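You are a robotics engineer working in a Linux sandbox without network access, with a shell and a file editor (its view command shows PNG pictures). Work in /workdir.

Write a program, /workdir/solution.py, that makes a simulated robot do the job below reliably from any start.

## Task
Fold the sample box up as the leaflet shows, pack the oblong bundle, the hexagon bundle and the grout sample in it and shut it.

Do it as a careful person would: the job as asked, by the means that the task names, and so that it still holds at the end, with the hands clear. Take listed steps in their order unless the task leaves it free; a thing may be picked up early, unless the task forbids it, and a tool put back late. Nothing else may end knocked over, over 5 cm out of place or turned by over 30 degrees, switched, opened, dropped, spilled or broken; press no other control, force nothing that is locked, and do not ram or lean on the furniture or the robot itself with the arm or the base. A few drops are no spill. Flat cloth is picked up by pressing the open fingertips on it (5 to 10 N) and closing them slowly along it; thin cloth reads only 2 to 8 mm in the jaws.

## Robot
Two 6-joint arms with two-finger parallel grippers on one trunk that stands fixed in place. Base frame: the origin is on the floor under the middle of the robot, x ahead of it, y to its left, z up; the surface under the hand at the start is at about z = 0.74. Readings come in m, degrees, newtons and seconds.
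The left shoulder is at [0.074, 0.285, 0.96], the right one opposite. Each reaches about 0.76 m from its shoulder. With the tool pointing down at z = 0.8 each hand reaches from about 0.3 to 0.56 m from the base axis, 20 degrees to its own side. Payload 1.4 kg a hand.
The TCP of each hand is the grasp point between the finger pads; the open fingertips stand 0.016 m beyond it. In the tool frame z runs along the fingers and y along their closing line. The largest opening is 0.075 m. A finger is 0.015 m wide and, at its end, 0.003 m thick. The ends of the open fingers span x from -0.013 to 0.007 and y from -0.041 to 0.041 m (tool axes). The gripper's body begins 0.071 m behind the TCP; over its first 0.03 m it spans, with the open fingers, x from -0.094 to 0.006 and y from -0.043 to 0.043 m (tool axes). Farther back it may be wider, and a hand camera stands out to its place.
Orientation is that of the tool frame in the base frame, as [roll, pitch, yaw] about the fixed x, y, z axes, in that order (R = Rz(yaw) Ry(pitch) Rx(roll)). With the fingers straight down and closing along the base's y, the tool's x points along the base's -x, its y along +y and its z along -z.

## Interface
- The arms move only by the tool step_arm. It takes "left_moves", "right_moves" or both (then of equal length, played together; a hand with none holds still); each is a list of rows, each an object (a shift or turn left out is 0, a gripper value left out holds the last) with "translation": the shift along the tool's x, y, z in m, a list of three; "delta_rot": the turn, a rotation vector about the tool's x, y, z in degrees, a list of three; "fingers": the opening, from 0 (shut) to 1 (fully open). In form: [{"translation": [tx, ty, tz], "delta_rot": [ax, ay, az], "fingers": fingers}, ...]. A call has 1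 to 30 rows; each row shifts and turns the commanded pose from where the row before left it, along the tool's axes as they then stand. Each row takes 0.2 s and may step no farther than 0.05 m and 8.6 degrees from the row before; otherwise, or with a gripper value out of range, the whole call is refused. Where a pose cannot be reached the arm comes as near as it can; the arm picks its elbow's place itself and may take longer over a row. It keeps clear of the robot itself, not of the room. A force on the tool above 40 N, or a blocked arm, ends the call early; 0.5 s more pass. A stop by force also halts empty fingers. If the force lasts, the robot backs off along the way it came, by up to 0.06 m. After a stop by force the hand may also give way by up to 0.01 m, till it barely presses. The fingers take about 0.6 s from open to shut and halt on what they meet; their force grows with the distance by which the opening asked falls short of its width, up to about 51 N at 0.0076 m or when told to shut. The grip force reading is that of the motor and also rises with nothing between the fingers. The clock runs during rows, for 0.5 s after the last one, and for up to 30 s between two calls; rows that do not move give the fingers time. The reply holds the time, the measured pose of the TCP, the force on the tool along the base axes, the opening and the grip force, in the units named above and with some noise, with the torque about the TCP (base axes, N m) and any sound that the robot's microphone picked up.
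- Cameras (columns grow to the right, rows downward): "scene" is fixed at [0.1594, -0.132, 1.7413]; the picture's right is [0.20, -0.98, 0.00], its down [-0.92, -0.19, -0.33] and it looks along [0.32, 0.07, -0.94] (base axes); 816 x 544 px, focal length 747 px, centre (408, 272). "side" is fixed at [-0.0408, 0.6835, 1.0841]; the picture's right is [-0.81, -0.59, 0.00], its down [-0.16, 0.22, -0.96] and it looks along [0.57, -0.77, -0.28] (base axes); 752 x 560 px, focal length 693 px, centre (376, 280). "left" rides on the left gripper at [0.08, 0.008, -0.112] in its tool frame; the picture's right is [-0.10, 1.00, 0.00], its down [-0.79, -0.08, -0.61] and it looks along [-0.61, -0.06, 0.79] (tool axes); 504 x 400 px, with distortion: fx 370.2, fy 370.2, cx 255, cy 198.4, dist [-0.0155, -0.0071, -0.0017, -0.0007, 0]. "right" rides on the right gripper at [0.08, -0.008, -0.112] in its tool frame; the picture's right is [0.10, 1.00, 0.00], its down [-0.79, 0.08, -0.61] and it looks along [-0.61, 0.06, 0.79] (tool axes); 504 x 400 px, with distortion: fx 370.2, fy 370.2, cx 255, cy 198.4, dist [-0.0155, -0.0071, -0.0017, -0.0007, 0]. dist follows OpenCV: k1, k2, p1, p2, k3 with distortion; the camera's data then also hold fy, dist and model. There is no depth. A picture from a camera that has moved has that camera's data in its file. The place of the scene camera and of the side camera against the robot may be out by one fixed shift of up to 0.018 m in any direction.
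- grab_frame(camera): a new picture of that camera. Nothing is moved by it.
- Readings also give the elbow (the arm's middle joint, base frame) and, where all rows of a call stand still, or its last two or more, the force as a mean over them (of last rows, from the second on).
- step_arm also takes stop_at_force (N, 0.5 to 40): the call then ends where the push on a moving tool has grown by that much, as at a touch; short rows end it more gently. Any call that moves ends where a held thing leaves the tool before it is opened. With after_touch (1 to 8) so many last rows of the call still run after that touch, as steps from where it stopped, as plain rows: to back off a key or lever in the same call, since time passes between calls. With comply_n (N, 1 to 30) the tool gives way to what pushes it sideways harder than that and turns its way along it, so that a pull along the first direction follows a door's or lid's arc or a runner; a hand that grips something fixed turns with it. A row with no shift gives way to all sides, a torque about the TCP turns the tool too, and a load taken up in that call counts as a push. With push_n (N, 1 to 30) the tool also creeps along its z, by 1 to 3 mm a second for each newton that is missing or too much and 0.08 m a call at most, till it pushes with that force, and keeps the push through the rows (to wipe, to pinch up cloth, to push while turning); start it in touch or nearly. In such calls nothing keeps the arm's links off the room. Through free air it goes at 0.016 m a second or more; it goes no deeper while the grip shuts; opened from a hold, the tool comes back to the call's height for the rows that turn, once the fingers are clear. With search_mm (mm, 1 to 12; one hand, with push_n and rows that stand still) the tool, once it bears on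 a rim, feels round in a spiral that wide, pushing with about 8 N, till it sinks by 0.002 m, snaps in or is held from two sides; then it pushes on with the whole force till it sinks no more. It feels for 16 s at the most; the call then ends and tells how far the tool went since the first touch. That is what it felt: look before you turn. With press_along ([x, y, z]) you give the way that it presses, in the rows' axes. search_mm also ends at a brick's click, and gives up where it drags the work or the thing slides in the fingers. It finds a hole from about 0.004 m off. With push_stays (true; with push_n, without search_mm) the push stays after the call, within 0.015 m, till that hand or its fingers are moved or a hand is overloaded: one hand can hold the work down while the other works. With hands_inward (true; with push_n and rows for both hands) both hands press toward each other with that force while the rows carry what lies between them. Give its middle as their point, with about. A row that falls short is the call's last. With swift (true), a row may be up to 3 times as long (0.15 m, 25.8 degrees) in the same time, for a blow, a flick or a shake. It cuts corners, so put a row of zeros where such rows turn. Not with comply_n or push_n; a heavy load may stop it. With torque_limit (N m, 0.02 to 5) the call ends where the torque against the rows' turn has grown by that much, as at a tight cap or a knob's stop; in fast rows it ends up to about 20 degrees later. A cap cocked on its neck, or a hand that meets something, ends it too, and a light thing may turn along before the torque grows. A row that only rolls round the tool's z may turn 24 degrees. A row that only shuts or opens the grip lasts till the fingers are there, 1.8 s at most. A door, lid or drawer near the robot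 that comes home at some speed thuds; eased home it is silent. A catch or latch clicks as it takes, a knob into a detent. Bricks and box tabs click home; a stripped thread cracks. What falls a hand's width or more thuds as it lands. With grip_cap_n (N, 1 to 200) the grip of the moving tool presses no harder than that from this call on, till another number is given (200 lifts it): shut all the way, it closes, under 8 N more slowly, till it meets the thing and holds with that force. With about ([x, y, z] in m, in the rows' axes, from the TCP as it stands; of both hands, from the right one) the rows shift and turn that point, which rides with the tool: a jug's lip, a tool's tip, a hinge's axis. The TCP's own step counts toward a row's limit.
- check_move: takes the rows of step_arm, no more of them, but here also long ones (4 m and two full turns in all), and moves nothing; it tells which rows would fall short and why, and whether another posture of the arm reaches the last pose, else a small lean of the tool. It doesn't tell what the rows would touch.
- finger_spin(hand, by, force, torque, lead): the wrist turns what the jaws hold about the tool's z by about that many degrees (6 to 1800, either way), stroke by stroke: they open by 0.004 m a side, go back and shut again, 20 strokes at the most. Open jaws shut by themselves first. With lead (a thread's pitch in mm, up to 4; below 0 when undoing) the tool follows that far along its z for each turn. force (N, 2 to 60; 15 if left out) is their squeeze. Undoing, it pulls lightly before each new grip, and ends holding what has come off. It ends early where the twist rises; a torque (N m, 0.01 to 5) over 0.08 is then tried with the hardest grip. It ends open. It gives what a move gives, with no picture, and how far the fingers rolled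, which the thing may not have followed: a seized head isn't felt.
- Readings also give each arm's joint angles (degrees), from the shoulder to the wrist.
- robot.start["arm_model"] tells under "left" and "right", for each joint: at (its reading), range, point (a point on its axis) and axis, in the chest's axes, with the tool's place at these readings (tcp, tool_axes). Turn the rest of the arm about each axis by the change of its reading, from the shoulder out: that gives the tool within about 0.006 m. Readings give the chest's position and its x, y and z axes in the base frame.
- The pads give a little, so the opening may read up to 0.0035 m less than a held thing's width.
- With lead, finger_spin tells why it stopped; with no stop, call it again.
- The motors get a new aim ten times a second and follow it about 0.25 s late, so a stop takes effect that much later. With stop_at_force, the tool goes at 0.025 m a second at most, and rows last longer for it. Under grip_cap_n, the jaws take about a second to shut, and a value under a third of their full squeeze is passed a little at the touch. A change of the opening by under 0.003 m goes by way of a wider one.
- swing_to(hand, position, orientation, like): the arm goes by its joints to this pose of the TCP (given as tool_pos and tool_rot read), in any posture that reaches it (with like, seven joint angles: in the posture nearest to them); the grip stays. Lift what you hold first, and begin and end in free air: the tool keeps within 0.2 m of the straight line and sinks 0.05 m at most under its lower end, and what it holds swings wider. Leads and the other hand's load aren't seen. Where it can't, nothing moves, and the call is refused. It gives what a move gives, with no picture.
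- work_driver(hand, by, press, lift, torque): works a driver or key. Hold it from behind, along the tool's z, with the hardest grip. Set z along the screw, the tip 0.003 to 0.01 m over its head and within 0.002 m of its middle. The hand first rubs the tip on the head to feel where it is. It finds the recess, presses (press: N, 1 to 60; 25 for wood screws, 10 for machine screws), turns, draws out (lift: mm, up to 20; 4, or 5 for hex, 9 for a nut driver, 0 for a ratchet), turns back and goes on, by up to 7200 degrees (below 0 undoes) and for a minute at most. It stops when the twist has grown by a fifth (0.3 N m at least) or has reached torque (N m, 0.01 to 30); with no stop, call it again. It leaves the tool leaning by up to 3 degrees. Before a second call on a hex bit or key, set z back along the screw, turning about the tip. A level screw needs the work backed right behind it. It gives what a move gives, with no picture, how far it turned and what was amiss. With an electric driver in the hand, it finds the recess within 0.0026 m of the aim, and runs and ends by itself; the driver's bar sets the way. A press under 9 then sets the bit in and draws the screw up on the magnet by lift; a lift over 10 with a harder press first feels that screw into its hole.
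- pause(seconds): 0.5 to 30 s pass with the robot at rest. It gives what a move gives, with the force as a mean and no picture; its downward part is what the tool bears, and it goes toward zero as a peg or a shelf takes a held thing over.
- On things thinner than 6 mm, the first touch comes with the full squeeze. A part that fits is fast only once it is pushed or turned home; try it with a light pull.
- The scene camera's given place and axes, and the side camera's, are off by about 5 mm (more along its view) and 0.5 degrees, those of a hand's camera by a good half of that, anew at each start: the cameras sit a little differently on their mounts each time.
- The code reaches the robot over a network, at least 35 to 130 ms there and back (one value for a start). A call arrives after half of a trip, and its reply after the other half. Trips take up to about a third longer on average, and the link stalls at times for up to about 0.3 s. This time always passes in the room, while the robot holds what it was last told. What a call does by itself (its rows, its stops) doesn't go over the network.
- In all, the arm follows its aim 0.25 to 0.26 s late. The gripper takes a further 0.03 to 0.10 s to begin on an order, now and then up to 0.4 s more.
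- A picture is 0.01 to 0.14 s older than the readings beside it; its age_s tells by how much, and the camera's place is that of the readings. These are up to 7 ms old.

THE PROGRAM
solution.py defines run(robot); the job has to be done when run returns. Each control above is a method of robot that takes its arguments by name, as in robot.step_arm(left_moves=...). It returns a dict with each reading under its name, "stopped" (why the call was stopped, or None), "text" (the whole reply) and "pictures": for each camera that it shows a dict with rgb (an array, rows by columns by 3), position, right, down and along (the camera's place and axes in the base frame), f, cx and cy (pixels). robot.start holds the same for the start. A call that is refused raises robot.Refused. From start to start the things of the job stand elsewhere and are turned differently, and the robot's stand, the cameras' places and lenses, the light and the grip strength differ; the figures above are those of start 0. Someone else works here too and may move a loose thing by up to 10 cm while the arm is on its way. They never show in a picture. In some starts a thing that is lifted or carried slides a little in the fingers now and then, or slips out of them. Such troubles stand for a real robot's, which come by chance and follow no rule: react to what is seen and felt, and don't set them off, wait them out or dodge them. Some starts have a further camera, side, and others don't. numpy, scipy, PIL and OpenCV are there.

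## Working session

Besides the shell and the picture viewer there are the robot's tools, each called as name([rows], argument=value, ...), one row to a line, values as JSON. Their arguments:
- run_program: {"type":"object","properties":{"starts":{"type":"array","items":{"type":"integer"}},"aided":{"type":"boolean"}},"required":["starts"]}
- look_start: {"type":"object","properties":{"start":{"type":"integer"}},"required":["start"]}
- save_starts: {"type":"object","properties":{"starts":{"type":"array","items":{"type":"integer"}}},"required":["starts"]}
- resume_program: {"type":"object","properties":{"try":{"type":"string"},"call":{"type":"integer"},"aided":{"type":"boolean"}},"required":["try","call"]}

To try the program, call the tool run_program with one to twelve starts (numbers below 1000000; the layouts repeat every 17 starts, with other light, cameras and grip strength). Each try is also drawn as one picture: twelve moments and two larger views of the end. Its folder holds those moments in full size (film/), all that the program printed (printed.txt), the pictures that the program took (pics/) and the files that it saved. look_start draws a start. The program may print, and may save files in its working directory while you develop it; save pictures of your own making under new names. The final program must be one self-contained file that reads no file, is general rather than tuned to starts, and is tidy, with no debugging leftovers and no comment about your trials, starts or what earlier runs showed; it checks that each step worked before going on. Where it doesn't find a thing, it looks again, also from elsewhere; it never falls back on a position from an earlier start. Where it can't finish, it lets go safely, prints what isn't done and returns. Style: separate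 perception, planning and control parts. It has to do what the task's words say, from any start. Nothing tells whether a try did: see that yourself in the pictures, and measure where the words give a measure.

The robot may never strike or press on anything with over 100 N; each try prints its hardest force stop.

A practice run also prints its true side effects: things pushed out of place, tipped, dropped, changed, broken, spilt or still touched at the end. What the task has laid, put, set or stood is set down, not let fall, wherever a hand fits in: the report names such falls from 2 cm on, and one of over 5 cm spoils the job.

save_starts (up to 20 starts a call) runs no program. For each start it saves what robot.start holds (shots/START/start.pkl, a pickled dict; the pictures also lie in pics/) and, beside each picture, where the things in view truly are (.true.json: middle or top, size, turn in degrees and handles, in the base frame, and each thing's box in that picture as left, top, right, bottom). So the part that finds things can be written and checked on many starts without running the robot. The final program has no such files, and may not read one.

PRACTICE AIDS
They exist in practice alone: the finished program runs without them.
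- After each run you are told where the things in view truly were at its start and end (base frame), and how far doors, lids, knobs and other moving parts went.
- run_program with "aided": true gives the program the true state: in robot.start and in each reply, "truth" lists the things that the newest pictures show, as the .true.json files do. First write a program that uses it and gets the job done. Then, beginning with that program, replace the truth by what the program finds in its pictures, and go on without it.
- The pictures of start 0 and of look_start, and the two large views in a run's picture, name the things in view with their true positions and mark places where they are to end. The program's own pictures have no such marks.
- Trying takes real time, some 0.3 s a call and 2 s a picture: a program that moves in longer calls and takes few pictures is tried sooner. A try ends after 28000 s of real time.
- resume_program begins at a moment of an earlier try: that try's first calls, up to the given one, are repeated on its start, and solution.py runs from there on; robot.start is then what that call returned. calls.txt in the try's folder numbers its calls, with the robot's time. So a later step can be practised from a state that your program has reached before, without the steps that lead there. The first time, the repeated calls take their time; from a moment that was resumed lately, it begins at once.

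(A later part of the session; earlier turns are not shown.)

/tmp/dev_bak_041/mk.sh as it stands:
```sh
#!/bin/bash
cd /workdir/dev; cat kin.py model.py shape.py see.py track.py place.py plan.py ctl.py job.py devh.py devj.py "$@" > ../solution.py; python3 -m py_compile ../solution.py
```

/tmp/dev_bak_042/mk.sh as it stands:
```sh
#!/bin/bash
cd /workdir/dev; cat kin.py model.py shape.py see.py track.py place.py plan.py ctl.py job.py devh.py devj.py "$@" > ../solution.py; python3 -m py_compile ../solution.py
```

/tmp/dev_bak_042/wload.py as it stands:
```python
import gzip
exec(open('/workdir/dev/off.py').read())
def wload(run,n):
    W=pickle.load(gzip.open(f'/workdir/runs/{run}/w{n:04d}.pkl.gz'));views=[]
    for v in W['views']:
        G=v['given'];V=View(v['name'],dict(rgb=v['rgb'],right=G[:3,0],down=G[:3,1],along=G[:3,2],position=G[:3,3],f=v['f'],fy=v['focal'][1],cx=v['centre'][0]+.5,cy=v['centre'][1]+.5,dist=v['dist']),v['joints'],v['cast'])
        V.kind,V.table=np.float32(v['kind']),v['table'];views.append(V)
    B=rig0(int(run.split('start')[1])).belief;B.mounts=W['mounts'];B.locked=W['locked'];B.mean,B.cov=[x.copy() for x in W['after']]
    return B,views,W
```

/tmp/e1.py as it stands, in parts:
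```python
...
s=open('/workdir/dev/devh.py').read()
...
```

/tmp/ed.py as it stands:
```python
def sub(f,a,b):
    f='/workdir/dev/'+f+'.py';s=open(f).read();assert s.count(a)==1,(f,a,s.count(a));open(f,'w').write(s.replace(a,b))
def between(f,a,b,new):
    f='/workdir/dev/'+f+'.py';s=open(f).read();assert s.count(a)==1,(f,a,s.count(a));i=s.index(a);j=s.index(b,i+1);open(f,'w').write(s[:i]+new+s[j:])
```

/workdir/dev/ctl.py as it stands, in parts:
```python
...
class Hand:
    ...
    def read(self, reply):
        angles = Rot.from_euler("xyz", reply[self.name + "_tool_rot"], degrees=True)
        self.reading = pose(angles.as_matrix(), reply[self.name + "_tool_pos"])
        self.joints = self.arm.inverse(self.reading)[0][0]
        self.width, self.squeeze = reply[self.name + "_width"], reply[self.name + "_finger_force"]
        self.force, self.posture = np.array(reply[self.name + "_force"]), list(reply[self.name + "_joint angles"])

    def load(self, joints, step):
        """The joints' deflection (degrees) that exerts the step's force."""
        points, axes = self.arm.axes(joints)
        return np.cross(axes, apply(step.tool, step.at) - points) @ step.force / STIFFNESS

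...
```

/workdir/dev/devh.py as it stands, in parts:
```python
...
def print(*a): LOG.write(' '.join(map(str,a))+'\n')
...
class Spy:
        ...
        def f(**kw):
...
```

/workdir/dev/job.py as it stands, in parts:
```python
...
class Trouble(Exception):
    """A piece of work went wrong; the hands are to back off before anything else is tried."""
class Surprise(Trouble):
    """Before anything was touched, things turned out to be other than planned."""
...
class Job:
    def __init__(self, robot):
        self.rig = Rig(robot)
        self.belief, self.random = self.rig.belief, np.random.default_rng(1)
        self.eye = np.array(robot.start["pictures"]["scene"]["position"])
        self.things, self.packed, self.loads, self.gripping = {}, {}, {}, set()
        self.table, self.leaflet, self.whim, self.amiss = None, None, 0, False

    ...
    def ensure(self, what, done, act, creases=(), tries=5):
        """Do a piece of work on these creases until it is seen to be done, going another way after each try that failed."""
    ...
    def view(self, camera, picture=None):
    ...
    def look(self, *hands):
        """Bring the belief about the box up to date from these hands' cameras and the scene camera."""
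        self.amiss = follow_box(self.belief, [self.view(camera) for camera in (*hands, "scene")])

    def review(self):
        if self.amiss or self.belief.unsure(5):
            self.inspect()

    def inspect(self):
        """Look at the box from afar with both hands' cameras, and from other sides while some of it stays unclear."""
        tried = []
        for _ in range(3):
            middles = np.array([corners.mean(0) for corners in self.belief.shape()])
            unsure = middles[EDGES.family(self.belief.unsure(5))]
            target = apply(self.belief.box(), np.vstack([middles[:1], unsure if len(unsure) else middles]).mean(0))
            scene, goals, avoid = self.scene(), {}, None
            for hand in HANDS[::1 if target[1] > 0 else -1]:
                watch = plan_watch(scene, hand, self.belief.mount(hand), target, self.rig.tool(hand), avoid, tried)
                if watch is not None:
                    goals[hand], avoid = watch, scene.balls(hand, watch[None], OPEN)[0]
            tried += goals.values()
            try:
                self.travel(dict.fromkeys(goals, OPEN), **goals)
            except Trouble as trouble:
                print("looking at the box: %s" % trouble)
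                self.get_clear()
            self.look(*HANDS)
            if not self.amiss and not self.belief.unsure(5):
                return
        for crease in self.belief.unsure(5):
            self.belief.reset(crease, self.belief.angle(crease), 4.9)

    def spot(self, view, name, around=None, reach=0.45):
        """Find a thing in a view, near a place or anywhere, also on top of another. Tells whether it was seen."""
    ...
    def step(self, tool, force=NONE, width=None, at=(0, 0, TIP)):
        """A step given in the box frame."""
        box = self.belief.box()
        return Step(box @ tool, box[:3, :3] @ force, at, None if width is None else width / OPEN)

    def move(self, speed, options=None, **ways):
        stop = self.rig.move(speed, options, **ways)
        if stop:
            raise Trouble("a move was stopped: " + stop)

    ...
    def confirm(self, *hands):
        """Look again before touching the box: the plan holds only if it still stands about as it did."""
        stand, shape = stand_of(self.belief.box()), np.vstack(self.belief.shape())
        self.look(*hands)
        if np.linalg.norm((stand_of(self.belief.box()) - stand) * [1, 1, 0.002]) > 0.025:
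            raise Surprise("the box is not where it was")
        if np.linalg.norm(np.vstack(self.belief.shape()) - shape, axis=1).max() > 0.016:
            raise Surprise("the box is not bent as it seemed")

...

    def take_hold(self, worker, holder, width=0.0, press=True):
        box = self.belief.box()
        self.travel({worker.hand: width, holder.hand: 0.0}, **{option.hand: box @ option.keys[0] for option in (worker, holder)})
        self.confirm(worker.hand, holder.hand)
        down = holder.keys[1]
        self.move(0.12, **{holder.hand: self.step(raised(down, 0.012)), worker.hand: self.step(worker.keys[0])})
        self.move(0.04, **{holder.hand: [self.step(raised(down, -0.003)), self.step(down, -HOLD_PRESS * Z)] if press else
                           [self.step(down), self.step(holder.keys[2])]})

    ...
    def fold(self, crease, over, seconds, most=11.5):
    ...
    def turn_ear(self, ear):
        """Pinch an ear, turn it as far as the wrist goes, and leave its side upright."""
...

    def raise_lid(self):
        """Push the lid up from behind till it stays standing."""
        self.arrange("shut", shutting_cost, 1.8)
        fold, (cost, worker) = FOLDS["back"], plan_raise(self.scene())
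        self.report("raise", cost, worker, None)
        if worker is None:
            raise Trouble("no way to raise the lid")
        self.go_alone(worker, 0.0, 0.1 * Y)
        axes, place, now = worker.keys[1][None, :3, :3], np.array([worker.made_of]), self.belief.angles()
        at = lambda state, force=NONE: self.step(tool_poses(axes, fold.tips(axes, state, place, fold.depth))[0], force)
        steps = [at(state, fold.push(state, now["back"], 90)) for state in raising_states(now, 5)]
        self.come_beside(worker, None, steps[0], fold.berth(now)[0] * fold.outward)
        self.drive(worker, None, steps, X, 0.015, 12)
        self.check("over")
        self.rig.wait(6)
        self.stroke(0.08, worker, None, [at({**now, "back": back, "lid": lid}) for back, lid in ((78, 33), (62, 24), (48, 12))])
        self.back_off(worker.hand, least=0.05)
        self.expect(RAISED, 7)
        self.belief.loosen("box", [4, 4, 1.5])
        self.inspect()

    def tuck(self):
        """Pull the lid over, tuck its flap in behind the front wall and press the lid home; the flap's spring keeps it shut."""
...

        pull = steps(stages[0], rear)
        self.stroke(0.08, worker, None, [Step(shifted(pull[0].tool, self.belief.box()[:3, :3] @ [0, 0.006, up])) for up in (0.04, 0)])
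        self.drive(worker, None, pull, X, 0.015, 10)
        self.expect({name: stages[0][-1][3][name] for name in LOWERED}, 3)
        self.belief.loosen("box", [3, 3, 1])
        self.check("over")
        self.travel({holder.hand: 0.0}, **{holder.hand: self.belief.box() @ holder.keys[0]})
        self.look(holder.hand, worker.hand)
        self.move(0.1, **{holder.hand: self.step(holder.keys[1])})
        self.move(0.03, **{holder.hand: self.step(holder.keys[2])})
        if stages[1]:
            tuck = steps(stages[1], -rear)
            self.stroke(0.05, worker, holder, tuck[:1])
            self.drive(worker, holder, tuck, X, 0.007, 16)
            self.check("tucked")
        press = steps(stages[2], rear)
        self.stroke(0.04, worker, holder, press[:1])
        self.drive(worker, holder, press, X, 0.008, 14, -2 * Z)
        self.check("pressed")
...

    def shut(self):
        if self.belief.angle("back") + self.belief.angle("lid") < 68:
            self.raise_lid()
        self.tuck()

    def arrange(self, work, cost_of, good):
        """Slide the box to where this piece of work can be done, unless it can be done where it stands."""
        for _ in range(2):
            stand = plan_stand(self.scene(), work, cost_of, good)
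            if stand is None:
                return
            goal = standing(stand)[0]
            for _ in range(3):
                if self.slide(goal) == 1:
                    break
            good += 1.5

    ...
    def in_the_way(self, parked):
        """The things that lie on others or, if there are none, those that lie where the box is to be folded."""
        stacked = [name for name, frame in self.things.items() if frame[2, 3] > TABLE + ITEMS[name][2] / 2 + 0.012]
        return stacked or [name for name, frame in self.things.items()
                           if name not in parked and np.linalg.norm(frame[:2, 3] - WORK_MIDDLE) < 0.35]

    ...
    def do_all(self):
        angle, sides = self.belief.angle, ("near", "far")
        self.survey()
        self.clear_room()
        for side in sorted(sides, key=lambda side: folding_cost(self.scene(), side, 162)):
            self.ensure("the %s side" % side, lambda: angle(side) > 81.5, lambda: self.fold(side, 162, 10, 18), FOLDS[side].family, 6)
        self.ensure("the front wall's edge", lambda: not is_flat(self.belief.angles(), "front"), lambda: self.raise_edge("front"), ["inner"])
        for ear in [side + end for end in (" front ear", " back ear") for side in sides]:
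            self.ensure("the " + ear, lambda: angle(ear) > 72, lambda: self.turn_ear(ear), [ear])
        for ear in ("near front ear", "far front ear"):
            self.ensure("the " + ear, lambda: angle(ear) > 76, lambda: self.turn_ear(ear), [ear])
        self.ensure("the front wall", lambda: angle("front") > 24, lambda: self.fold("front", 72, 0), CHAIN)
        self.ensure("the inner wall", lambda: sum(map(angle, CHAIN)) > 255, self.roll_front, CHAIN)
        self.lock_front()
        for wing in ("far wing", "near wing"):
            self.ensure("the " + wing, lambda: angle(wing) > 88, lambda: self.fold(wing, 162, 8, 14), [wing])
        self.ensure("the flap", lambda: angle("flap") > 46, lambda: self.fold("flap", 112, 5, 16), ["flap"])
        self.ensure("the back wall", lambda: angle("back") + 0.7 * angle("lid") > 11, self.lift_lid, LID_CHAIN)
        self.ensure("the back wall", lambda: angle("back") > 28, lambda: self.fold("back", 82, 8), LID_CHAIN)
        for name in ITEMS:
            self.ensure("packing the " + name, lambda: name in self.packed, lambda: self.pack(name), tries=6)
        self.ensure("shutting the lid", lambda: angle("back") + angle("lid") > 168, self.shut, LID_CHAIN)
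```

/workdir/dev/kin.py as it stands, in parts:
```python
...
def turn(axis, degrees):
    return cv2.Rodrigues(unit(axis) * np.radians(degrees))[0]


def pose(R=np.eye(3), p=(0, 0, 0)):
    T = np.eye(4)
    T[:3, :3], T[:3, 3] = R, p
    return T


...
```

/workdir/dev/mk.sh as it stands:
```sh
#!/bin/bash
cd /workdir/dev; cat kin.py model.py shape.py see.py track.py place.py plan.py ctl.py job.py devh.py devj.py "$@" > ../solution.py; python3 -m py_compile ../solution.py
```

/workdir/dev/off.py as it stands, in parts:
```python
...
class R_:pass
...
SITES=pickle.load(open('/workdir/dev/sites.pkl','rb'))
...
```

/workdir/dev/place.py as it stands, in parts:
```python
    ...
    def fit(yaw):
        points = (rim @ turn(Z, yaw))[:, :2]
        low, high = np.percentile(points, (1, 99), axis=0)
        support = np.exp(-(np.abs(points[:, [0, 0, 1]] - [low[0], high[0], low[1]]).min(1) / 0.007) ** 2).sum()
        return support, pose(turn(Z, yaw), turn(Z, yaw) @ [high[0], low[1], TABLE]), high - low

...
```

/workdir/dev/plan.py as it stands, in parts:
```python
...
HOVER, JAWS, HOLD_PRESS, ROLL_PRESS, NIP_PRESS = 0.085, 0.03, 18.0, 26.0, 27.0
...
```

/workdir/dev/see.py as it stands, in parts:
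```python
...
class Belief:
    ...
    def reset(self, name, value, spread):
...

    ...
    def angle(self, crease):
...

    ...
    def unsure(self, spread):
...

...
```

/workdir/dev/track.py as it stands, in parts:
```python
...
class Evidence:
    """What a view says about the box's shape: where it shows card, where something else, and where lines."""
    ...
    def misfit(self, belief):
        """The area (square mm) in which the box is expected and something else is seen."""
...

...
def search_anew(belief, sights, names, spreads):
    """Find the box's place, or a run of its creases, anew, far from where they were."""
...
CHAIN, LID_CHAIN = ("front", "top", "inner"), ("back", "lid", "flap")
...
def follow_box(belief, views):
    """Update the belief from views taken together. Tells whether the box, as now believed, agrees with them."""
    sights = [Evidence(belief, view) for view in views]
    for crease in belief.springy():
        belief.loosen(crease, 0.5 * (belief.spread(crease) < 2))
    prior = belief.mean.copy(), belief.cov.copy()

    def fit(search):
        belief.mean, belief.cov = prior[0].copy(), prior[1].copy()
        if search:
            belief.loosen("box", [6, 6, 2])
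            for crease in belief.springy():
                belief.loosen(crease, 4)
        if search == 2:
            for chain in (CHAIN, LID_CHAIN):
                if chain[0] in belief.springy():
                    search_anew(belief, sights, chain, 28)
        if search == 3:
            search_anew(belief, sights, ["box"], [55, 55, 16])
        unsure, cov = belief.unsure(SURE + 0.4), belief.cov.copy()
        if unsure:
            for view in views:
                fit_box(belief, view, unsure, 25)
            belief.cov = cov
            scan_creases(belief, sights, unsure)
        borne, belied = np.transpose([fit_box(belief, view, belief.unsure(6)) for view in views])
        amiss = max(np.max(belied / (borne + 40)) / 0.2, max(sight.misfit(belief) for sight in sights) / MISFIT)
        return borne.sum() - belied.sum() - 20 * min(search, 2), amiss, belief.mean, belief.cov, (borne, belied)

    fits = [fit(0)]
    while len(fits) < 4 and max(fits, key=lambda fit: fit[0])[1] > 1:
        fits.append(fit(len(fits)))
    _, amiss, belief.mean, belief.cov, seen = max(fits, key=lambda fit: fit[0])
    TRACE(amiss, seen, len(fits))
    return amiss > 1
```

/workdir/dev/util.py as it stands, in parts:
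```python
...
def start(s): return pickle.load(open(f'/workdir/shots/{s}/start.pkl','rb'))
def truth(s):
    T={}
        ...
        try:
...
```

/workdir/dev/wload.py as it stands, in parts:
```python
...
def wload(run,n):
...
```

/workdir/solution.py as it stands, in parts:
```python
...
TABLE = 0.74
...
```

```bash
cd /workdir; grep -l "FAILURE packing the grout" runs/04[12]_*/log.txt; grep -c "packing the grout sample: it is not where" runs/04[12]_*/log.txt | grep -v ":0"; grep -h -B4 -A3 "packing the grout sample: it is not where" runs/04[12]_*/log.txt | cut -c1-150 | head -40
cd dev; cat > /tmp/a.py <<'E'
exec(open('/workdir/dev/wload.py').read())
def TRACE(*a): print(a)
for n in (895,938):
    B,V,W=wload('042_start16',n);S=[Evidence(B,v) for v in V]
    T=W['truth'];print({k:round(T[k]['now']) for k in LID_CHAIN if k in T},[round(B.angle(k)) for k in LID_CHAIN],[round(s.misfit(B)) for s in S])
    B.mean,B.cov=[x.copy() for x in W['before']]
    search_anew(B,S,LID_CHAIN,28);print('anew',[round(B.angle(k)) for k in LID_CHAIN])
    follow_box(B,V);print('then',[round(B.angle(k)) for k in LID_CHAIN],[round(s.misfit(B)) for s in S])
    B.mean,B.cov=[x.copy() for x in W['before']]
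    B.reset('back',7,8);B.reset('lid',T['lid']['now'],8)
    follow_box(B,V);print('truth seeded',[round(B.angle(k)) for k in LID_CHAIN],[round(s.misfit(B)) for s in S])
E
python3 /tmp/a.py; python3 mont.py 2>&1 | tail -2; cat mont.py
```

```text
runs/041_start9/log.txt
runs/041_start11/log.txt:1
runs/041_start9/log.txt:6
runs/042_start13/log.txt:1
DONE packing the hexagon bundle 867 t=1243 cpu=232
PLAN 867 carry grout sample 0.95 - | -
872 LOOK lrs 197-0 0-0 219-0  box -6 -8 -1 
  SPOT right g 0.62 [ 668. -209.] (array([ -8., -16.]), -1)
packing the grout sample: it is not where it was
  SPOT right g 0.62 [ 668. -209.] (array([ -8., -16.]), -1)
  SPOT scene g 0.06 [169. 312.] (array([-507.,  505.]), -49)
  SPOT right g 0.80 [ 669. -203.] (array([ -7., -10.]), -1)
--
DONE packing the hexagon bundle 851 t=1208 cpu=230
PLAN 851 carry grout sample 2.14 - | -
856 LOOK lrs 166-0 0-0 206-0  box -7 -7 -2 
  SPOT right g 0.34 [ 688. -187.] (array([ -8., -11.]), -2)
packing the grout sample: it is not where it was
  SPOT right g 0.34 [ 688. -187.] (array([ -8., -11.]), -2)
  SPOT scene g 0.46 [ 689. -188.] (array([ -7., -12.]), 4)
  SPOT right g 0.83 [ 690. -186.] (array([ -6., -10.]), -4)
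PLAN 863 carry grout sample 1.10 - | -
868 LOOK lrs 176-0 0-0 206-0  box -7 -7 -2 
  SPOT right g 0.56 [ 690. -190.] (array([ -6., -14.]), -6)
packing the grout sample: it is not where it was
  SPOT right g 0.56 [ 689. -190.] (array([ -7., -14.]), -2)
  SPOT scene g 0.43 [ 689. -187.] (array([ -7., -11.]), -4)
  SPOT right g 0.83 [ 690. -187.] (array([ -6., -11.]), -2)
PLAN 875 carry grout sample 1.66 - | -
880 LOOK lrs 177-0 0-0 206-0  box -7 -7 -1 
  SPOT right g 0.44 [ 690. -187.] (array([ -6., -11.]), 0)
packing the grout sample: it is not where it was
  SPOT right g 0.43 [ 689. -187.] (array([ -7., -11.]), 0)
  SPOT scene g 0.16 [ 691. -187.] (array([ -5., -11.]), -20)
  SPOT right g 0.09 [ 545. -368.] (array([-151., -192.]), -44)
  SPOT scene g 0.85 [ 687. -187.] (array([ -9., -11.]), 0)
PLAN 887 carry grout sample 0.91 - | -
892 LOOK lrs 164-0 0-0 206-0  box -7 -7 -1 
  SPOT right g 0.50 [ 689. -187.] (array([ -7., -11.]), -2)
packing the grout sample: it is not where it was
  SPOT right g 0.50 [ 689. -187.] (array([ -7., -11.]), 2)
  SPOT scene g 0.52 [ 689. -188.] (array([ -7., -12.]), 6)
  SPOT right g 0.83 [ 690. -187.] (array([ -6., -11.]), 0)
PLAN 899 carry grout sample 1.52 - | -
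{'lid': 21, 'flap': 55} [20, 3, 65] [0, 0, 0]
anew [8, 22, 50]
(np.float64(0.6883754714304311), (array([ 77.8,  93. , 128.6]), array([ 0. , 18.3,  5. ])), 1)
then [8, 20, 56] [0, 0, 0]
(np.float64(0.6615309140855985), (array([ 81.3,  92.7, 127.5]), array([ 0. , 17.6,  4.4])), 1)
truth seeded [5, 23, 54] [0, 0, 0]
{'lid': 40, 'flap': 62} [38, 4, 66] [0, 0, 175]
anew [34, 14, 54]
(np.float64(0.7409354466520086), (array([107.4,  90.8,  77. ]), array([ 0. , 19.4,  7.3])), 1)
then [28, 17, 63] [0, 0, 5]
(np.float64(0.6343199493198302), (array([117.2,  98.8, 136.1]), array([ 0. , 17.6,  2.9])), 1)
truth seeded [7, 41, 63] [0, 0, 0]
                                                          ~~~~~~~~^^^
IndexError: list index out of range
import sys,glob
from PIL import Image,ImageDraw
# mont.py run cols width name...
run=glob.glob('/workdir/runs/'+(sys.argv[1] if '_' in sys.argv[1] else '%03d_*'%int(sys.argv[1])))[0];cols=int(sys.argv[2]);w=int(sys.argv[3])
fs=[]
for n in sys.argv[4:]: fs+=sorted(glob.glob(f'{run}/pics/{n}*.png')+glob.glob(f'{run}/{n}*.png')+glob.glob(f'{run}/{n}*.jpg'))
h=int(w*.78);M=Image.new('RGB',(cols*w,-(-len(fs)//cols)*h))
for i,f in enumerate(fs):
    im=Image.open(f).convert('RGB');k=min(w/im.width,h/im.height);im=im.resize((int(im.width*k),int(im.height*k)),Image.LANCZOS);ImageDraw.Draw(im).text((3,3),f.split('/')[-1],fill=(255,255,0));M.paste(im,(i%cols*w,i//cols*h))
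M.save('/tmp/m.png')
```

```bash
cd /workdir/dev; cat > /tmp/e.py <<'E'
exec(open('/tmp/ed.py').read())
sub('track','''    def fit(search):
        belief.mean, belief.cov = prior[0].copy(), prior[1].copy()
''','''    def fit(search, traded=0.0):
        belief.mean, belief.cov = prior[0].copy(), prior[1].copy()
        if traded:
            back, lid = belief.angle("back"), belief.angle("lid")
            belief.reset("back", back - traded * back, 7)
            belief.reset("lid", lid + 1.15 * traded * back, 7)
''')
sub('track','''- 20 * min(search, 2), amiss''','''- 20 * min(search, 2) - 20 * (traded > 0), amiss''')
sub('track','''    fits = [fit(0)]
''','''    either = {"back", "lid"} <= set(belief.unsure(3.2)) and 12 < belief.angle("back") < 60
    fits = [max((fit(0, traded) for traded in ((0, 0.4, 0.8) if either else (0,))), key=lambda fit: fit[0])]
''')
sub('track','''Tells whether the box, as now believed, agrees with them."""''','''Tells whether the box, as now believed, is at odds with them.
    A lifted lid may have bent at its own crease in place of the back wall's, so that is tried too."""''')
between('job','    def shut(self):','    def arrange','''    def shut(self):
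        angle = self.belief.angle
        if angle("back") < 38 or angle("back") + angle("lid") < 60:
            self.raise_lid()
        if angle("back") < 30 or angle("back") + angle("lid") < 52:
            raise Trouble("the lid does not stay up")
        self.tuck()

''')
sub('job','''    def raise_lid(self):''','''    def fold_back(self):
        """Fold the back wall up; an ear that stands out stops it, so after a vain try such ears are turned in again."""
        for ear in ("near back ear", "far back ear"):
            if self.whim and self.belief.angle("back") < 22 and self.belief.angle(ear) < 85:
                self.turn_ear(ear)
        self.fold("back", 82, 8)

    def raise_lid(self):''')
sub('job','lambda: self.fold("back", 82, 8), LID_CHAIN)','self.fold_back, LID_CHAIN)')
sub('job','''        self.ensure("the back wall", lambda: angle("back") + 0.7''','''        self.ensure("lifting the lid", lambda: angle("back") + 0.7''')
sub('job','''        for ear in ("near front ear", "far front ear"):
            self.ensure("the " + ear, lambda: angle(ear) > 76, lambda: self.turn_ear(ear), [ear])
''','')
sub('job','''        for ear in [side + end for end in (" front ear", " back ear") for side in sides]:
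            self.ensure("the " + ear, lambda: angle(ear) > 72,''','''        for ear in 2 * [side + end for end in (" front ear", " back ear") for side in sides]:
            self.ensure("the " + ear, lambda: angle(ear) > 76,''')
E
python3 /tmp/e.py; cd ..; for r in 041_start{0,8,11,1,3} 042_start{5,6,7,12,13,14,15,16}; do echo $r; grep "PLAN\|LOOK\|DONE" runs/$r/log.txt | sed -n '/ tuck /,$p' | grep LOOK | cut -c1-130; done; grep -h "LOOK" runs/04[12]_*/log.txt | grep -o "[nf][fb]e=[0-9]*/[0-9]*" | awk -F'[=/]' '$3>60{print $2"/"$3}' | sort -n | uniq -c | awk '{printf "%s×%s ",$2,$1}' | cut -c1-900
```

```text
041_start0
883 LOOK lrs 100-0 90-9 116-0  box 3 12 2 
909 LOOK lrs 64-0 60-2 124-0  box 3 13 2 back=91/90 lid=65/65
939 LOOK lrs 144-2 126-2 138-1  box 3 12 2 back=87 lid=91/94 nw=93/103 fw=93/98
041_start8
859 LOOK lrs 0-0 89-18 117-0  box 2 -4 -1 
884 LOOK lrs 63-0 69-0 61-0  box 3 -4 -1 back=91/90 lid=66/66
915 LOOK lrs 206-0 147-0 123-0  box 2 -5 -1 back=87 lid=86/93 nw=93/102 fw=93/98
041_start11
946 LOOK lrs 96-0 91-17 171-0  box -5 -8 -1 
974 LOOK lrs 61-0 63-9 112-0  box -6 -7 -1 back=91/90 lid=68/68
1018 LOOK lrs 154-1 115-0 166-1  box -5 -8 -1 back=87 lid=88/95 nw=93/102 fw=93/100
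041_start1
997 LOOK lrs 0-0 100-16 71-0  box -5 1 0 
1024 LOOK lrs 70-0 73-9 76-0  box -4 1 0 back=90/90 lid=67/67
1056 LOOK lrs 150-0 134-0 86-0  box -5 0 0 back=84 lid=90/94 nw=93/103
041_start3
900 LOOK lrs 89-0 89-26 174-0 AMISS 1.0** box 6 -2 -1 
925 LOOK lrs 40-0 52-0 84-0  box 6 -1 -1 back=92/90 lid=65/66
958 LOOK lrs 220-0 131-0 129-0  box 5 -2 -1 back=86/88 lid=87/94 nw=93/102 fw=93/98
963 LOOK lrs 195-0 63-26 108-0 AMISS 1.3** box 5 -2 -1 lid=87/94 nw=93/102 fw=93/98
972 LOOK lrs 96-1 41-0 65-0  box 5 -2 -1 back=89/88 lid=90/94 nw=93/102
991 LOOK lrs 215-1 134-0 130-0  box 5 -2 -1 back=86/88 lid=87/94 nw=93/102 fw=93/98
996 LOOK lrs 202-0 43-26 112-0 AMISS 1.6** box 4 -2 -1 lid=85/94 flap=90/86 nw=93/102
1007 LOOK lrs 36-1 41-8 67-1  box 4 -2 -1 back=91/88 lid=88/94 flap=90/86 nw=93/102
1026 LOOK lrs 222-0 132-0 131-0  box 5 -2 -1 back=86/88 lid=87/94 nw=93/102 fw=93/98
1031 LOOK lrs 196-0 49-21 109-0 AMISS 1.2** box 5 -3 0 lid=87/94 nw=93/102
1042 LOOK lrs 63-0 15-5 76-1  box 4 -2 -1 back=91/88 lid=87/94 nbe=84/90 nw=93/102 fbe=85/90
1061 LOOK lrs 218-0 137-0 133-0  box 5 -3 -1 back=86/88 lid=87/94 nw=93/102 fw=93/98
1066 LOOK lrs 198-0 46-22 107-0 AMISS 1.3** box 5 -3 0 lid=88/94 nw=93/102
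1078 LOOK lrs 86-1 17-6 77-0  box 4 -3 -1 back=92/88 lid=86/94 nbe=84/90 nw=93/102 fbe=85/90
1096 LOOK lrs 223-0 130-0 132-0  box 5 -2 -1 back=86/88 lid=87/94 nw=93/102 fw=93/98
042_start5
951 LOOK lrs 0-0 94-10 136-0  box -2 3 0 
995 LOOK lrs 74-0 76-5 83-0  box -2 3 0 back=91/90 lid=56/57
1050 LOOK lrs 147-2 177-4 123-3  box -1 3 0 back=87/88 lid=90/94
042_start6
856 LOOK lrs 101-0 87-13 109-0  box 0 -2 0 
899 LOOK lrs 56-0 65-11 102-0  box 0 -2 0 back=91/90 lid=55/56
952 LOOK lrs 148-0 112-2 185-0  box 0 -1 0 back=85 lid=91/94
042_start7
963 LOOK lrs 91-0 123-18 131-0  box 3 -18 -2 nw=109/102
1010 LOOK lrs 51-5 91-6 93-0  box 4 -18 -2 back=91/90 lid=54/54 nw=109/102
1059 LOOK lrs 148-0 154-0 121-0  box 2 -20 -3 back=85/88 lid=89/94 nw=109/102
042_start12
1023 LOOK lrs 93-0 109-4 185-0  box -2 3 1 
1072 LOOK lrs 58-0 101-0 109-0  box -1 3 1 back=91/90 lid=54/55
1135 LOOK lrs 210-0 150-0 160-1  box -2 2 0 back=86 lid=86/95
042_start13
995 LOOK lrs 94-0 88-17 156-0  box -14 -8 -1 
1041 LOOK lrs 76-0 61-14 101-0  box -13 -10 -1 back=88/90 lid=57/56
1098 LOOK lrs 201-0 141-0 142-0  box -14 -9 -2 back=86/88 lid=86/94
042_start14
906 LOOK lrs 56-4 105-5 130-0  box 5 -11 -2 
946 LOOK lrs 51-1 52-4 91-0  box 5 -9 -1 back=92/90 lid=57/58
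997 LOOK lrs 178-0 144-1 114-0  box 5 -12 -2 back=85/88 lid=87/94
042_start15
992 LOOK lrs 0-0 78-25 59-0 AMISS 1.1*** box 0 5 1 
1038 LOOK lrs 64-1 51-12 68-0  box 0 3 0 back=88/90 lid=58/56
1089 LOOK lrs 144-0 147-1 136-0  box 0 4 1 back=87 lid=88/93
042_start16
1072 LOOK lrs 0-0 49-14 51-1  box -10 -7 -1 back=16/4 lid=29/42 fw=105/99
1137 LOOK lrs 0-0 0-84 0-10 AMISS 10.6*** box 141 84 41 TILT 90 back=90 lid=52
1262 LOOK lrs 0-96 0-35 0-79 AMISS 12.0*** box 126 61 -2 TILT 90 back=100 lid=85 nbe=86~7 nw=100~5 fbe=96~6 fw=105~5
1267 LOOK lrs 0-1 0-14 0-53 AMISS 6.6*** box 112 31 -2 TILT 90 flap=86~6 nbe=86~8 nw=100~7 fbe=96~7 fw=105~7
1273 LOOK lrs 0-0 0-78 0-69 AMISS 9.9*** box 112 31 -2 TILT 90 lid=85 flap=86~6 nbe=101~8 nw=100~7 fbe=96~7 fw=105~7
79/79×1 80/80×1 83/88×1 84/88×1 84/89×1 84/90×2 85/88×1 85/89×5 85/90×2 86/85×1 86/87×2 86/88×1 87/88×4 87/89×5 88/88×11 88/89×13 89/88×11 89/89×31 90/88×3 90/89×9 91/88×2 91/89×2 92/89×3 93/89×3 95/89×4 
```

```bash
cd /workdir/dev; cat > /tmp/e.py <<'E'
exec(open('/tmp/ed.py').read())
sub('track','    return amiss > 1\n','    return amiss\n')
sub('track','Tells whether the box, as now believed, is at odds with them.','Tells how far the box, as now believed, is at odds with them (over 1: too far).')
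sub('job','None, None, 0, False','None, None, 0, 0.0')
sub('job','if self.amiss or self.belief.unsure(5):','if self.amiss > 1 or self.belief.unsure(5):')
sub('job','if not self.amiss and not self.belief.unsure(5):','if self.amiss <= 1 and not self.belief.unsure(5):')
sub('job','''        self.look(holder.hand, worker.hand)
        self.move(0.1''','''        self.look(holder.hand, worker.hand)
        if self.amiss > 2.5:
            raise Trouble("the lid did not come over as it should")
        self.move(0.1''')
sub('job','''        self.look(*hands)
        if np.linalg.norm((stand_of''','''        self.look(*hands)
        if self.amiss > 4:
            raise Surprise("the box does not look as it should")
        if np.linalg.norm((stand_of''')
sub('job','lambda: angle("back") + angle("lid") > 168,','lambda: angle("back") + angle("lid") > 166 and self.amiss < 2,')
sub('job','''    def take_hold(self, worker, holder, width=0.0, press=True):''','''    def take_hold(self, worker, holder, width=0.0):''')
sub('job','''self.step(down, -HOLD_PRESS * Z)] if press else
                           [self.step(down), self.step(holder.keys[2])]})''','''self.step(down, -HOLD_PRESS * Z)]})''')
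E
python3 /tmp/e.py; grep -h "AMISS" ../runs/04[12]_*/log.txt | grep -o "AMISS [0-9.]*" | sort -k2,2n | uniq -c | awk '{printf "%s×%s ",$3,$1}'; echo; grep "AMISS \([3-9]\|[0-9][0-9]\)" ../runs/04[12]_*/log.txt | grep -v start16 | cut -c1-170; cat sim.py; cat fk.sh
```

```text
1.0×11 1.1×15 1.2×19 1.3×8 1.4×2 1.5×2 1.6×3 1.7×1 1.8×1 1.9×1 2.0×1 2.2×1 2.3×2 2.7×1 3.4×1 6.6×1 9.9×1 10.6×1 12.0×1 
../runs/041_start11/log.txt:908 LOOK rls 0-27 85-0 221-0 AMISS 3.4** box -6 -8 -1 
# offline walk through all steps: python3 dev/sim.py layouts...
exec(open('/workdir/dev/off.py').read())
import time
def fold_cost(c,over):
    def f(sc):
        l=plan_lift(sc,c)[0] if sc.angles[c]<5 else 0
        return l+plan_fold(sc,c,FOLDS[c].states({**sc.angles,c:max(14,sc.angles[c])},over,5))[0] if np.isfinite(l) else l
    return f
def walk(s):
    sc=scene0(s);out=[];t0=time.time()
    def park(n):
        c,pick,put=plan_parking(sc,n)
        if pick: sc.things[n]=sc.box@put.made_of
        out.append('park %s %.1f %s'%(n[0],c,pick and (pick.hand[0],round(tilt_of(pick.keys[1])),*(sc.things[n][:2,3]*100).round().astype(int).tolist())))
    for n in sorted(ITEMS,key=lambda n:np.linalg.norm(sc.things[n][:2,3]-WORK_MIDDLE)):
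        if np.linalg.norm(sc.things[n][:2,3]-WORK_MIDDLE)<.36: park(n)
    def do(w,f,good,**after):
        st=plan_stand(sc,w,f,good);tag=''
        if st is not None:
            g=standing(st)[0];tag='@%d,%d,%d%s'%(st[0]*100+.5,round(st[1]*100),st[2],'' if plan_slide(sc,g)[1] else '!2legs');sc.box=g
            for n in sc.things:
                if n in packed: sc.things[n]=g@packed[n]
        out.append('%s %.1f%s'%(''.join(x[0] for x in w.split()) if ' ' in w else w,f(sc),tag));sc.angles.update({k.replace('_',' '):v for k,v in after.items()})
    packed={}
    for c in sorted(('near','far'),key=lambda c:fold_cost(c,162)(sc)): do(c,fold_cost(c,162),2,**{c:87})
    for e in ('near front ear','far front ear','near back ear','far back ear'): do(e,lambda sc:plan_ear(sc,e)[0],1.5,**{e:85})
    do('front',fold_cost('front',72),2,front=33,top=7,inner=12)
    do('roll',lambda sc:plan_roll(sc)[0],1,front=90,top=81,inner=98)
    for c in ('far wing','near wing'): do(c,fold_cost(c,162),2,**{c:98})
    do("flap",fold_cost("flap",112),2,flap=60)
    do('lid',lambda sc:plan_lid_lift(sc)[0],1.6,back=16,lid=2)
    do('back',fold_cost('back',92),2,back=48,lid=5)
    for n in ITEMS:
        c,pick,put=plan_packing(sc,n)
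        if c>2.5: park(n);c,pick,put=plan_packing(sc,n)
        out.append('pack %s %.1f'%(n[0],c))
        if pick: sc.things[n]=sc.box@put.made_of;packed[n]=put.made_of
    do("shut",shutting_cost,1.8,**RAISED);do("shut",lambda sc:plan_tuck(sc)[0],2.0)
    print(s,'%ds'%(time.time()-t0),'; '.join(out),flush=True)
if __name__=='__main__':
    for s in sys.argv[1:]: walk(int(s))
#!/bin/bash
cd /workdir/dev; export OMP_NUM_THREADS=1; for s in "$@"; do python3 fake.py $s 2>&1 | tail -3 & done; wait
for s in "$@"; do grep -v "LOOK\|CHECK\|SPOT\|DONE\|survey" /tmp/dry$s/log.txt | sed 's/ [lr] c=.*//; s/ - | -//; s/PLAN [0-9]* //; s/ bundle//; s/ sample//; s/ 150 lead [0-9]*//' | cut -c1-60 | tr '\n' ';'; echo; tail -1 /tmp/dry$s/log.txt; done
```

```bash
cd /workdir/dev; (OMP_NUM_THREADS=1 python3 sim.py 16 5 & OMP_NUM_THREADS=1 python3 sim.py 4 10; wait) 2>&1 | cut -c1-600; ./mk.sh
```

```text
16 91s park g 1.0 ('l', 0, 30, 52); park o 1.5 ('r', 28, 58, -26); park h 2.9 ('r', 42, 60, -16); near 0.9; far 2.3@35,2,40; nfe 1.0; ffe 1.0@35,-1,10; nbe 1.7; fbe 1.3; front 2.5@31,5,20; roll 0.8@35,-1,10; fw 2.3@41,-7,30; nw 3.0@47,-7,20; flap 0.4; lid 1.9; back 1.8; pack o 0.2; pack h 2.0; pack g 2.1; shut 1.4; shut 1.2
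4 105s park h 0.3 ('r', 0, 50, -36); park o 0.4 ('r', 0, 36, -36); park g 1.5 ('r', 42, 60, -36); far 3.8; near 1.1@39,-1,20; nfe 0.6; ffe 1.2@37,-1,10; nbe 1.3; fbe 1.3; front 3.1@39,8,10; roll 0.8@37,-1,10; fw 2.2@39,-4,30; nw 3.3@43,-13,10; flap 0.4; lid 1.6; back 2.6@41,-13,10; pack o 0.1; pack h 0.5; pack g 0.2; shut 1.1; shut 0.8
5 86s park h 1.9 ('l', 42, 34, 48); park g 2.0 ('r', 28, 62, -22); park o 3.7 ('l', 49, 24, 54); near 0.7; far 1.7; nfe 1.2; ffe 1.1@37,2,10; nbe 1.3; fbe 1.1; front 3.0@39,2,20; roll 1.6@33,8,10; fw 1.9@43,-1,40; nw 1.9@47,-7,0; flap 1.8; lid 0.8; back 2.3; park o 1.3 ('l', 0, 24, 54); pack o inf; pack h 1.9; pack g 0.6; shut 1.2@39,-1,30; shut 0.9
10 89s park g 0.6 ('r', 14, 54, -32); park h 0.8 ('r', 0, 38, -32); park o 1.9 ('r', 0, 52, -20); far 5.1; near 1.3@41,5,20; nfe 0.6; ffe 1.1@35,5,0; nbe 1.2; fbe 0.9; front 3.2@41,5,10; roll 0.8@37,-1,10; fw 1.8@43,-1,40; nw 2.4@45,-4,10; flap 0.7; lid 0.9; back 1.9; pack o 0.1; pack h 1.1; pack g 0.2; shut 1.7; shut 1.6
```

```bash
cd /workdir; dev/fk.sh 16 4
```

```text
carry grout 1.04;carry oblong 1.90;carry hexagon 3.91;lift near 27 0.05;near 1.04;slide [35.  5. 30.] 1 0.00;lift far 27 0.36;far 1.88;lift front 27 0.10;near front ear 0.98;slide [35. -1. 10.] 1 0.00;far front ear 1.14;slide [43.  5. 40.] 1 0.00;near back ear 1.16;slide [35. -1. 10.] 1 0.00;far back ear 1.31;front 0.32;roll 0.79;slide [41. -7. 30.] 1 0.00;lift far wing 27 0.26;far wing 1.50;slide [47. -7. 20.] 1 0.00;lift near wing 27 0.05;near wing 2.73;lift flap 27 0.05;flap 0.36;lid lift 1.88;back 0.70;carry oblong 0.33;carry hexagon 1.25;slide [39. -4. 20.] 1 0.14;carry hexagon 1.45;carry hexagon 0.58;carry hexagon 2.37;carry hexagon 1.02;carry hexagon 1.57;carry hexagon 0.97;carry hexagon 1.51;carry hexagon 0.99;carry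 hexagon 1.44;carry hexagon 0.58;FAILURE packing the hexagon;
FAILURE packing the hexagon bundle
carry oblong 0.26;carry hexagon 0.46;carry grout 1.95;lift far 22 1.92;far 1.95;slide [37.  2. 20.] 1 0.00;lift near 27 0.06;near 1.54;lift front 27 0.06;near front ear 1.00;slide [37. -1. 10.] 1 0.00;far front ear 1.43;slide [35.  2.  0.] 1 0.00;near back ear 2.21;far back ear 0.90;front 0.38;roll 0.74;slide [39. -4. 30.] 1 0.00;lift far wing 27 0.25;far wing 1.96;slide [ 43. -13.  10.] 1 0.00;lift near wing 27 0.05;near wing 3.33;lift flap 27 0.05;flap 0.34;lid lift 1.56;back 0.68;carry oblong 0.24;carry oblong 0.63;carry oblong 0.93;carry oblong 0.61;carry oblong 1.06;carry oblong 0.89;FAILURE packing the oblong;
FAILURE packing the oblong bundle
```

```bash
cd /workdir/dev; cat fake.py; grep -v "LOOK\|CHECK" /tmp/dry4/log.txt | tail -20 | cut -c1-200
```

```text
# dry run of solution.py with an ideal robot (no contacts, no pictures): finds crashes
import sys,os;D_="/tmp/dry"+sys.argv[1];os.makedirs(D_,exist_ok=True);os.chdir(D_);sys.path.insert(0,'/workdir/dev')
from util import start,truth
exec(open('/workdir/solution.py').read())
S=int(sys.argv[1])
class Fake:
    class Refused(Exception):pass
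    def __init__(s):
        s.start=start(S);s.r={k:v for k,v in s.start.items() if k!='pictures'};s.r.update(text='time_s: 0',stopped=None,pictures={})
        s.T={h:pose(Rot.from_euler('xyz',s.r[h+'_tool_rot'],degrees=True).as_matrix(),s.r[h+'_tool_pos']) for h in HANDS}
    def step_arm(s,**kw):
        for h in HANDS:
            for r in kw.get(h+'_moves',[]):
                assert np.linalg.norm(r['translation'])<=.05 and np.linalg.norm(r['delta_rot'])<=8.6
                s.T[h]=s.T[h]@pose(Rot.from_rotvec(r['delta_rot'],degrees=True).as_matrix(),r['translation']);s.r[h+'_width']=max(r['fingers']*OPEN,s.min)
            H=J.rig.hands[h];T=H.arm.forward(H.aimed)
            s.r[h+'_tool_pos']=T[:3,3];s.r[h+'_tool_rot']=Rot.from_matrix(T[:3,:3]).as_euler('xyz',degrees=True)
        s.r['time_s']+=.5+.2*len(kw.get('left_moves') or kw.get('right_moves'));return s.r
    min=0.002
    def check_move(s,**kw): return dict(text='time_s: 0')
    def pause(s,seconds): s.r['time_s']+=seconds;return s.r
    def grab_frame(s,camera): return dict(text='time_s: 0',pictures=s.start['pictures'])
class D(Dev):
    def look(s,*c):
        for k in s.belief.unsure(2): s.set(**{k:s.belief.angle(k)})
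        if s.lifting and len(c)==2 and s.spy.n>s.lifting[1]+8: s.set(**({s.lifting[0]:16} if s.lifting[0]!='front' else dict(top=6,inner=15)))
    lifting=None
    def check(s,t):pass
    def trace(s,*a):pass
    def spot(s,v,n,*a):
        if n not in s.things and len(a)==3: s.things[n]=pose(s.belief.box()[:3,:3]@turn(Z,90),a[0])
        if n not in s.things: t=truth(S)[n];s.things[n]=pose(turn(Z,t['yaw']),t['centre'])
        return True
    def feel_thing(s,*a):pass
    def set_down(s,h): print("SETDOWN");s.loads.pop(h)
    def carry(s,n,plan):
        if plan[1] is None:
            sc=s.scene();pickle.dump((sc.table,sc.leaflet,sc.things,sc.box,sc.angles),open('sc.pkl','wb'));raise Failure('carry')
        return Dev.carry(s,n,plan)
    def set(s,**k):
        for a,v in k.items(): s.belief.reset(a,v,.3)
    def lift(s,c): s.lifting=(c,s.spy.n);Dev.lift(s,c);s.lifting=None
    def fold(s,c,o,*a): Dev.fold(s,c,o,*a);s.set(**{c:{'near':87,'far':87,'front':33,'back':48,'flap':60}.get(c,100)})
    def turn_ear(s,c): Dev.turn_ear(s,c);s.set(**{c:85})
    def roll_front(s): Dev.roll_front(s);s.set(front=90,top=81,inner=98)
    def lift_lid(s): Dev.lift_lid(s);s.set(back=16,lid=2)
    def shut(s): Dev.shut(s);s.set(back=90,lid=90)
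J=D(Fake())
try: J.do_all()
except Failure as e: print('FAILURE',e)
DONE the far wing 363 t=566 cpu=97
PLAN 363 slide [ 43. -13.  10.] 1 0.00 r c=0.00 at=[-122.    0.    0.] tilt=0 az=-180 x=-90 | -
PLAN 369 lift near wing 27 0.05 l c=0.05 at=[-62. 200.   3.] tilt=7 az=106 x=82 | -
PLAN 399 near wing 3.33 r c=1.15 at=200.0 tilt=24 az=-112 x=-86 | l c=1.02 at=[ 48. 225.   3.] tilt=24 az=60 x=95
DONE the near wing 429 t=682 cpu=132
PLAN 429 lift flap 27 0.05 l c=0.05 at=[-22. 260.   3.] tilt=7 az=164 x=-172 | -
PLAN 458 flap 0.34 l c=0.28 at=-45.0 tilt=24 az=112 x=-138 | r c=0.02 at=[-48. 178.   3.] tilt=0 az=-180 x=180
DONE the flap 483 t=761 cpu=139
PLAN 484 lid lift 1.56 l c=1.07 at=[  0. 308.   0.] tilt=46 az=145 x=-160 | r c=0.07 at=[ 40. -20.   3.] tilt=12 az=-150 x=179
DONE lifting the lid 498 t=789 cpu=141
PLAN 499 back 0.68 l c=0.33 at=-50.0 tilt=16 az=90 x=-137 | r c=0.34 at=[-50. -42.   3.] tilt=0 az=-180 x=180
DONE the back wall 535 t=835 cpu=147
PLAN 535 carry oblong bundle 0.24 - | -
PLAN 549 carry oblong bundle 0.63 - | -
PLAN 563 carry oblong bundle 0.93 - | -
PLAN 577 carry oblong bundle 0.61 - | -
PLAN 591 carry oblong bundle 1.06 - | -
PLAN 605 carry oblong bundle 0.89 - | -
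DONE packing the oblong bundle 619 t=951 cpu=154
FAILURE packing the oblong bundle
```

```bash
cd /workdir/dev; sed -i 's/len(a)==3/len(a)==2/' fake.py; (./fk.sh 5 > /tmp/fk5.txt 2>&1 &) ; grep -n "SPOT\|left the tool\|not to be seen" ../runs/042_start9/log.txt | head -24 | cut -c1-140; ls ../runs/042_start9/pics | head -60 | tr '\n' ' '
```

```text
2:  SPOT right o 0.82 [ 421. -294.] (array([ 1., -1.]), 2)
3:  SPOT right h 0.77 [ 317. -195.] (array([3., 0.]), 0)
4:  SPOT right g 0.75 [ 705. -178.] (array([ 9., -2.]), 4)
7:  SPOT right h 0.87 [ 314. -193.] (array([0., 2.]), 0)
10:  >> 13 ['stopped in row 1 (right hand): the held thing left the tool; the commanded pose is now the measured one']
12:  SPOT right h 0.43 [617. 160.] (array([306., 361.]), -22)
13:  SPOT scene h 0.83 [ 313. -203.] (array([ 2., -2.]), 0)
16:  SPOT right h 0.87 [ 309. -201.] (array([-2.,  0.]), -4)
18:  >> 35 ['stopped in row 15 (right hand): the held thing left the tool; the commanded pose is now the measured one']
19:moving the samples aside: a move was stopped: stopped in row 15 (right hand): the held thing left the tool; the commanded pose is now the
21:  SPOT right h 0.56 [637. 319.] (array([194., 636.]), -70)
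22:  SPOT scene h 0.48 [ 781. -171.] (array([338., 146.]), -34)
23:  SPOT right h 0.83 [ 444. -331.] (array([  1., -14.]), 0)
26:  SPOT right o 0.37 [ 413. -299.] (array([-7., -6.]), -4)
32:  SPOT right h 0.29 [ 393. -377.] (array([-131.,   69.]), -26)
34:  SPOT right h 0.34 [ 383. -435.] (array([-141.,   11.]), 0)
35:  SPOT scene h 0.48 [ 229. -481.] (array([-295.,  -35.]), 2)
36:  SPOT right h 0.38 [ 312. -316.] (array([-212.,  130.]), -26)
37:  SPOT scene h 0.87 [ 517. -465.] (array([ -7., -19.]), 0)
127:  >> 497 ['stopped in row 4 (right hand): the held thing left the tool; the commanded pose is now the measured one']
208:  SPOT right o 0.35 [ 512. -426.] (array([-17., -15.]), -1)
210:  SPOT right o 0.33 [ 512. -425.] (array([-17., -14.]), -3)
211:  SPOT scene o 0.04 [125.  47.] (array([-404.,  458.]), 25)
212:  SPOT right o 0.04 [ 631. -165.] (array([102., 246.]), -83)
000_left.json 000_left.png 000_right.json 000_right.png 000_scene.json 000_scene.png 000_side.json 000_side.png 001_right.json 001_right.png 002_scene.json 002_scene.png 005_left.json 005_left.png 006_right.json 006_right.png 007_scene.json 007_scene.png 008_right.json 008_right.png 021_left.json 021_left.png 022_right.json 022_right.png 023_scene.json 023_scene.png 024_right.json 024_right.png 025_scene.json 025_scene.png 029_left.json 029_left.png 030_right.json 030_right.png 031_scene.json 031_scene.png 032_right.json 032_right.png 047_left.json 047_left.png 048_right.json 048_right.png 049_scene.json 049_scene.png 050_right.json 050_right.png 051_scene.json 051_scene.png 054_right.json 054_right.png 055_scene.json 055_scene.png 060_left.json 060_left.png 061_right.json 061_right.png 062_scene.json 062_scene.png 063_right.json 063_right.png 
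```

```bash
cd /workdir/dev; ls ../runs/042_start9/w00*.gz | head -6; cat > /tmp/a.py <<'E'
exec(open('/workdir/dev/wload.py').read())
exec(open('/workdir/dev/job.py').read())
run='042_start9'
def pic(n,c):
    d=json.load(open(f'/workdir/runs/{run}/pics/{n:03d}_{c}.json'));d['rgb']=np.array(Image.open(f'/workdir/runs/{run}/pics/{n:03d}_{c}.png').convert('RGB'));return d
r=R_();r.start=start(9);J=Job(r);J.trace_thing=lambda v,n,q,F:print('  ',v.name,n,'%.2f'%q,1000*F[:3,3])
B,V,W=wload(run,int(sorted(glob.glob(f'/workdir/runs/{run}/w*.gz'))[2][-11:-7]));J.belief.mean=B.mean
J.table,J.leaflet=SITES[9]
for c in ('scene','right'): J.rig.view(c,r.start['pictures'][c])
print([ (f.split('/')[-1]) for f in sorted(glob.glob(f'/workdir/runs/{run}/pics/0[3-6]*.png'))])
print(pic(50,'right').keys())
for n,c in ((50,'right'),(51,'scene'),(54,'right'),(55,'scene')):
    J.things={'oblong bundle':pose(turn(Z,truth(9)['oblong bundle']['yaw']),[.421,-.294,TABLE+.0105])}
    print(n,c,J.spot(J.rig.view(c,pic(n,c)),'hexagon bundle'),[1000*f[:3,3] for f in J.things.values()],J.in_the_way(set()))
E
python3 /tmp/a.py 2>&1 | tail -22 | cut -c1-300; python3 mont.py 042_start9 4 400 050_right 051_scene 054_right 055_scene
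```

```text
../runs/042_start9/w0007.pkl.gz
../runs/042_start9/w0021.pkl.gz
../runs/042_start9/w0028.pkl.gz
../runs/042_start9/w0043.pkl.gz
../runs/042_start9/w0055.pkl.gz
../runs/042_start9/w0067.pkl.gz
['030_right.png', '031_scene.png', '032_right.png', '047_left.png', '048_right.png', '049_scene.png', '050_right.png', '051_scene.png', '054_right.png', '055_scene.png', '060_left.png', '061_right.png', '062_scene.png', '063_right.png']
dict_keys(['position', 'right', 'down', 'along', 'f', 'cx', 'cy', 'fy', 'dist', 'model', 'age_s', 'rgb'])
   right hexagon bundle 0.56 [614.2 284.3 750.5]
50 right False [array([ 421. , -294. ,  750.5])] ['oblong bundle']
   scene hexagon bundle 0.48 [ 783.4 -170.2  750.5]
51 scene False [array([ 421. , -294. ,  750.5])] ['oblong bundle']
   right hexagon bundle 0.82 [ 442.7 -333.3  750.5]
54 right True [array([ 421. , -294. ,  750.5]), array([ 438.8, -329.2,  771.5])] ['hexagon bundle']
   scene hexagon bundle 0.82 [ 438.  -331.2  750.5]
55 scene True [array([ 421. , -294. ,  750.5]), array([ 444.1, -321.2,  771.5])] ['hexagon bundle']
```

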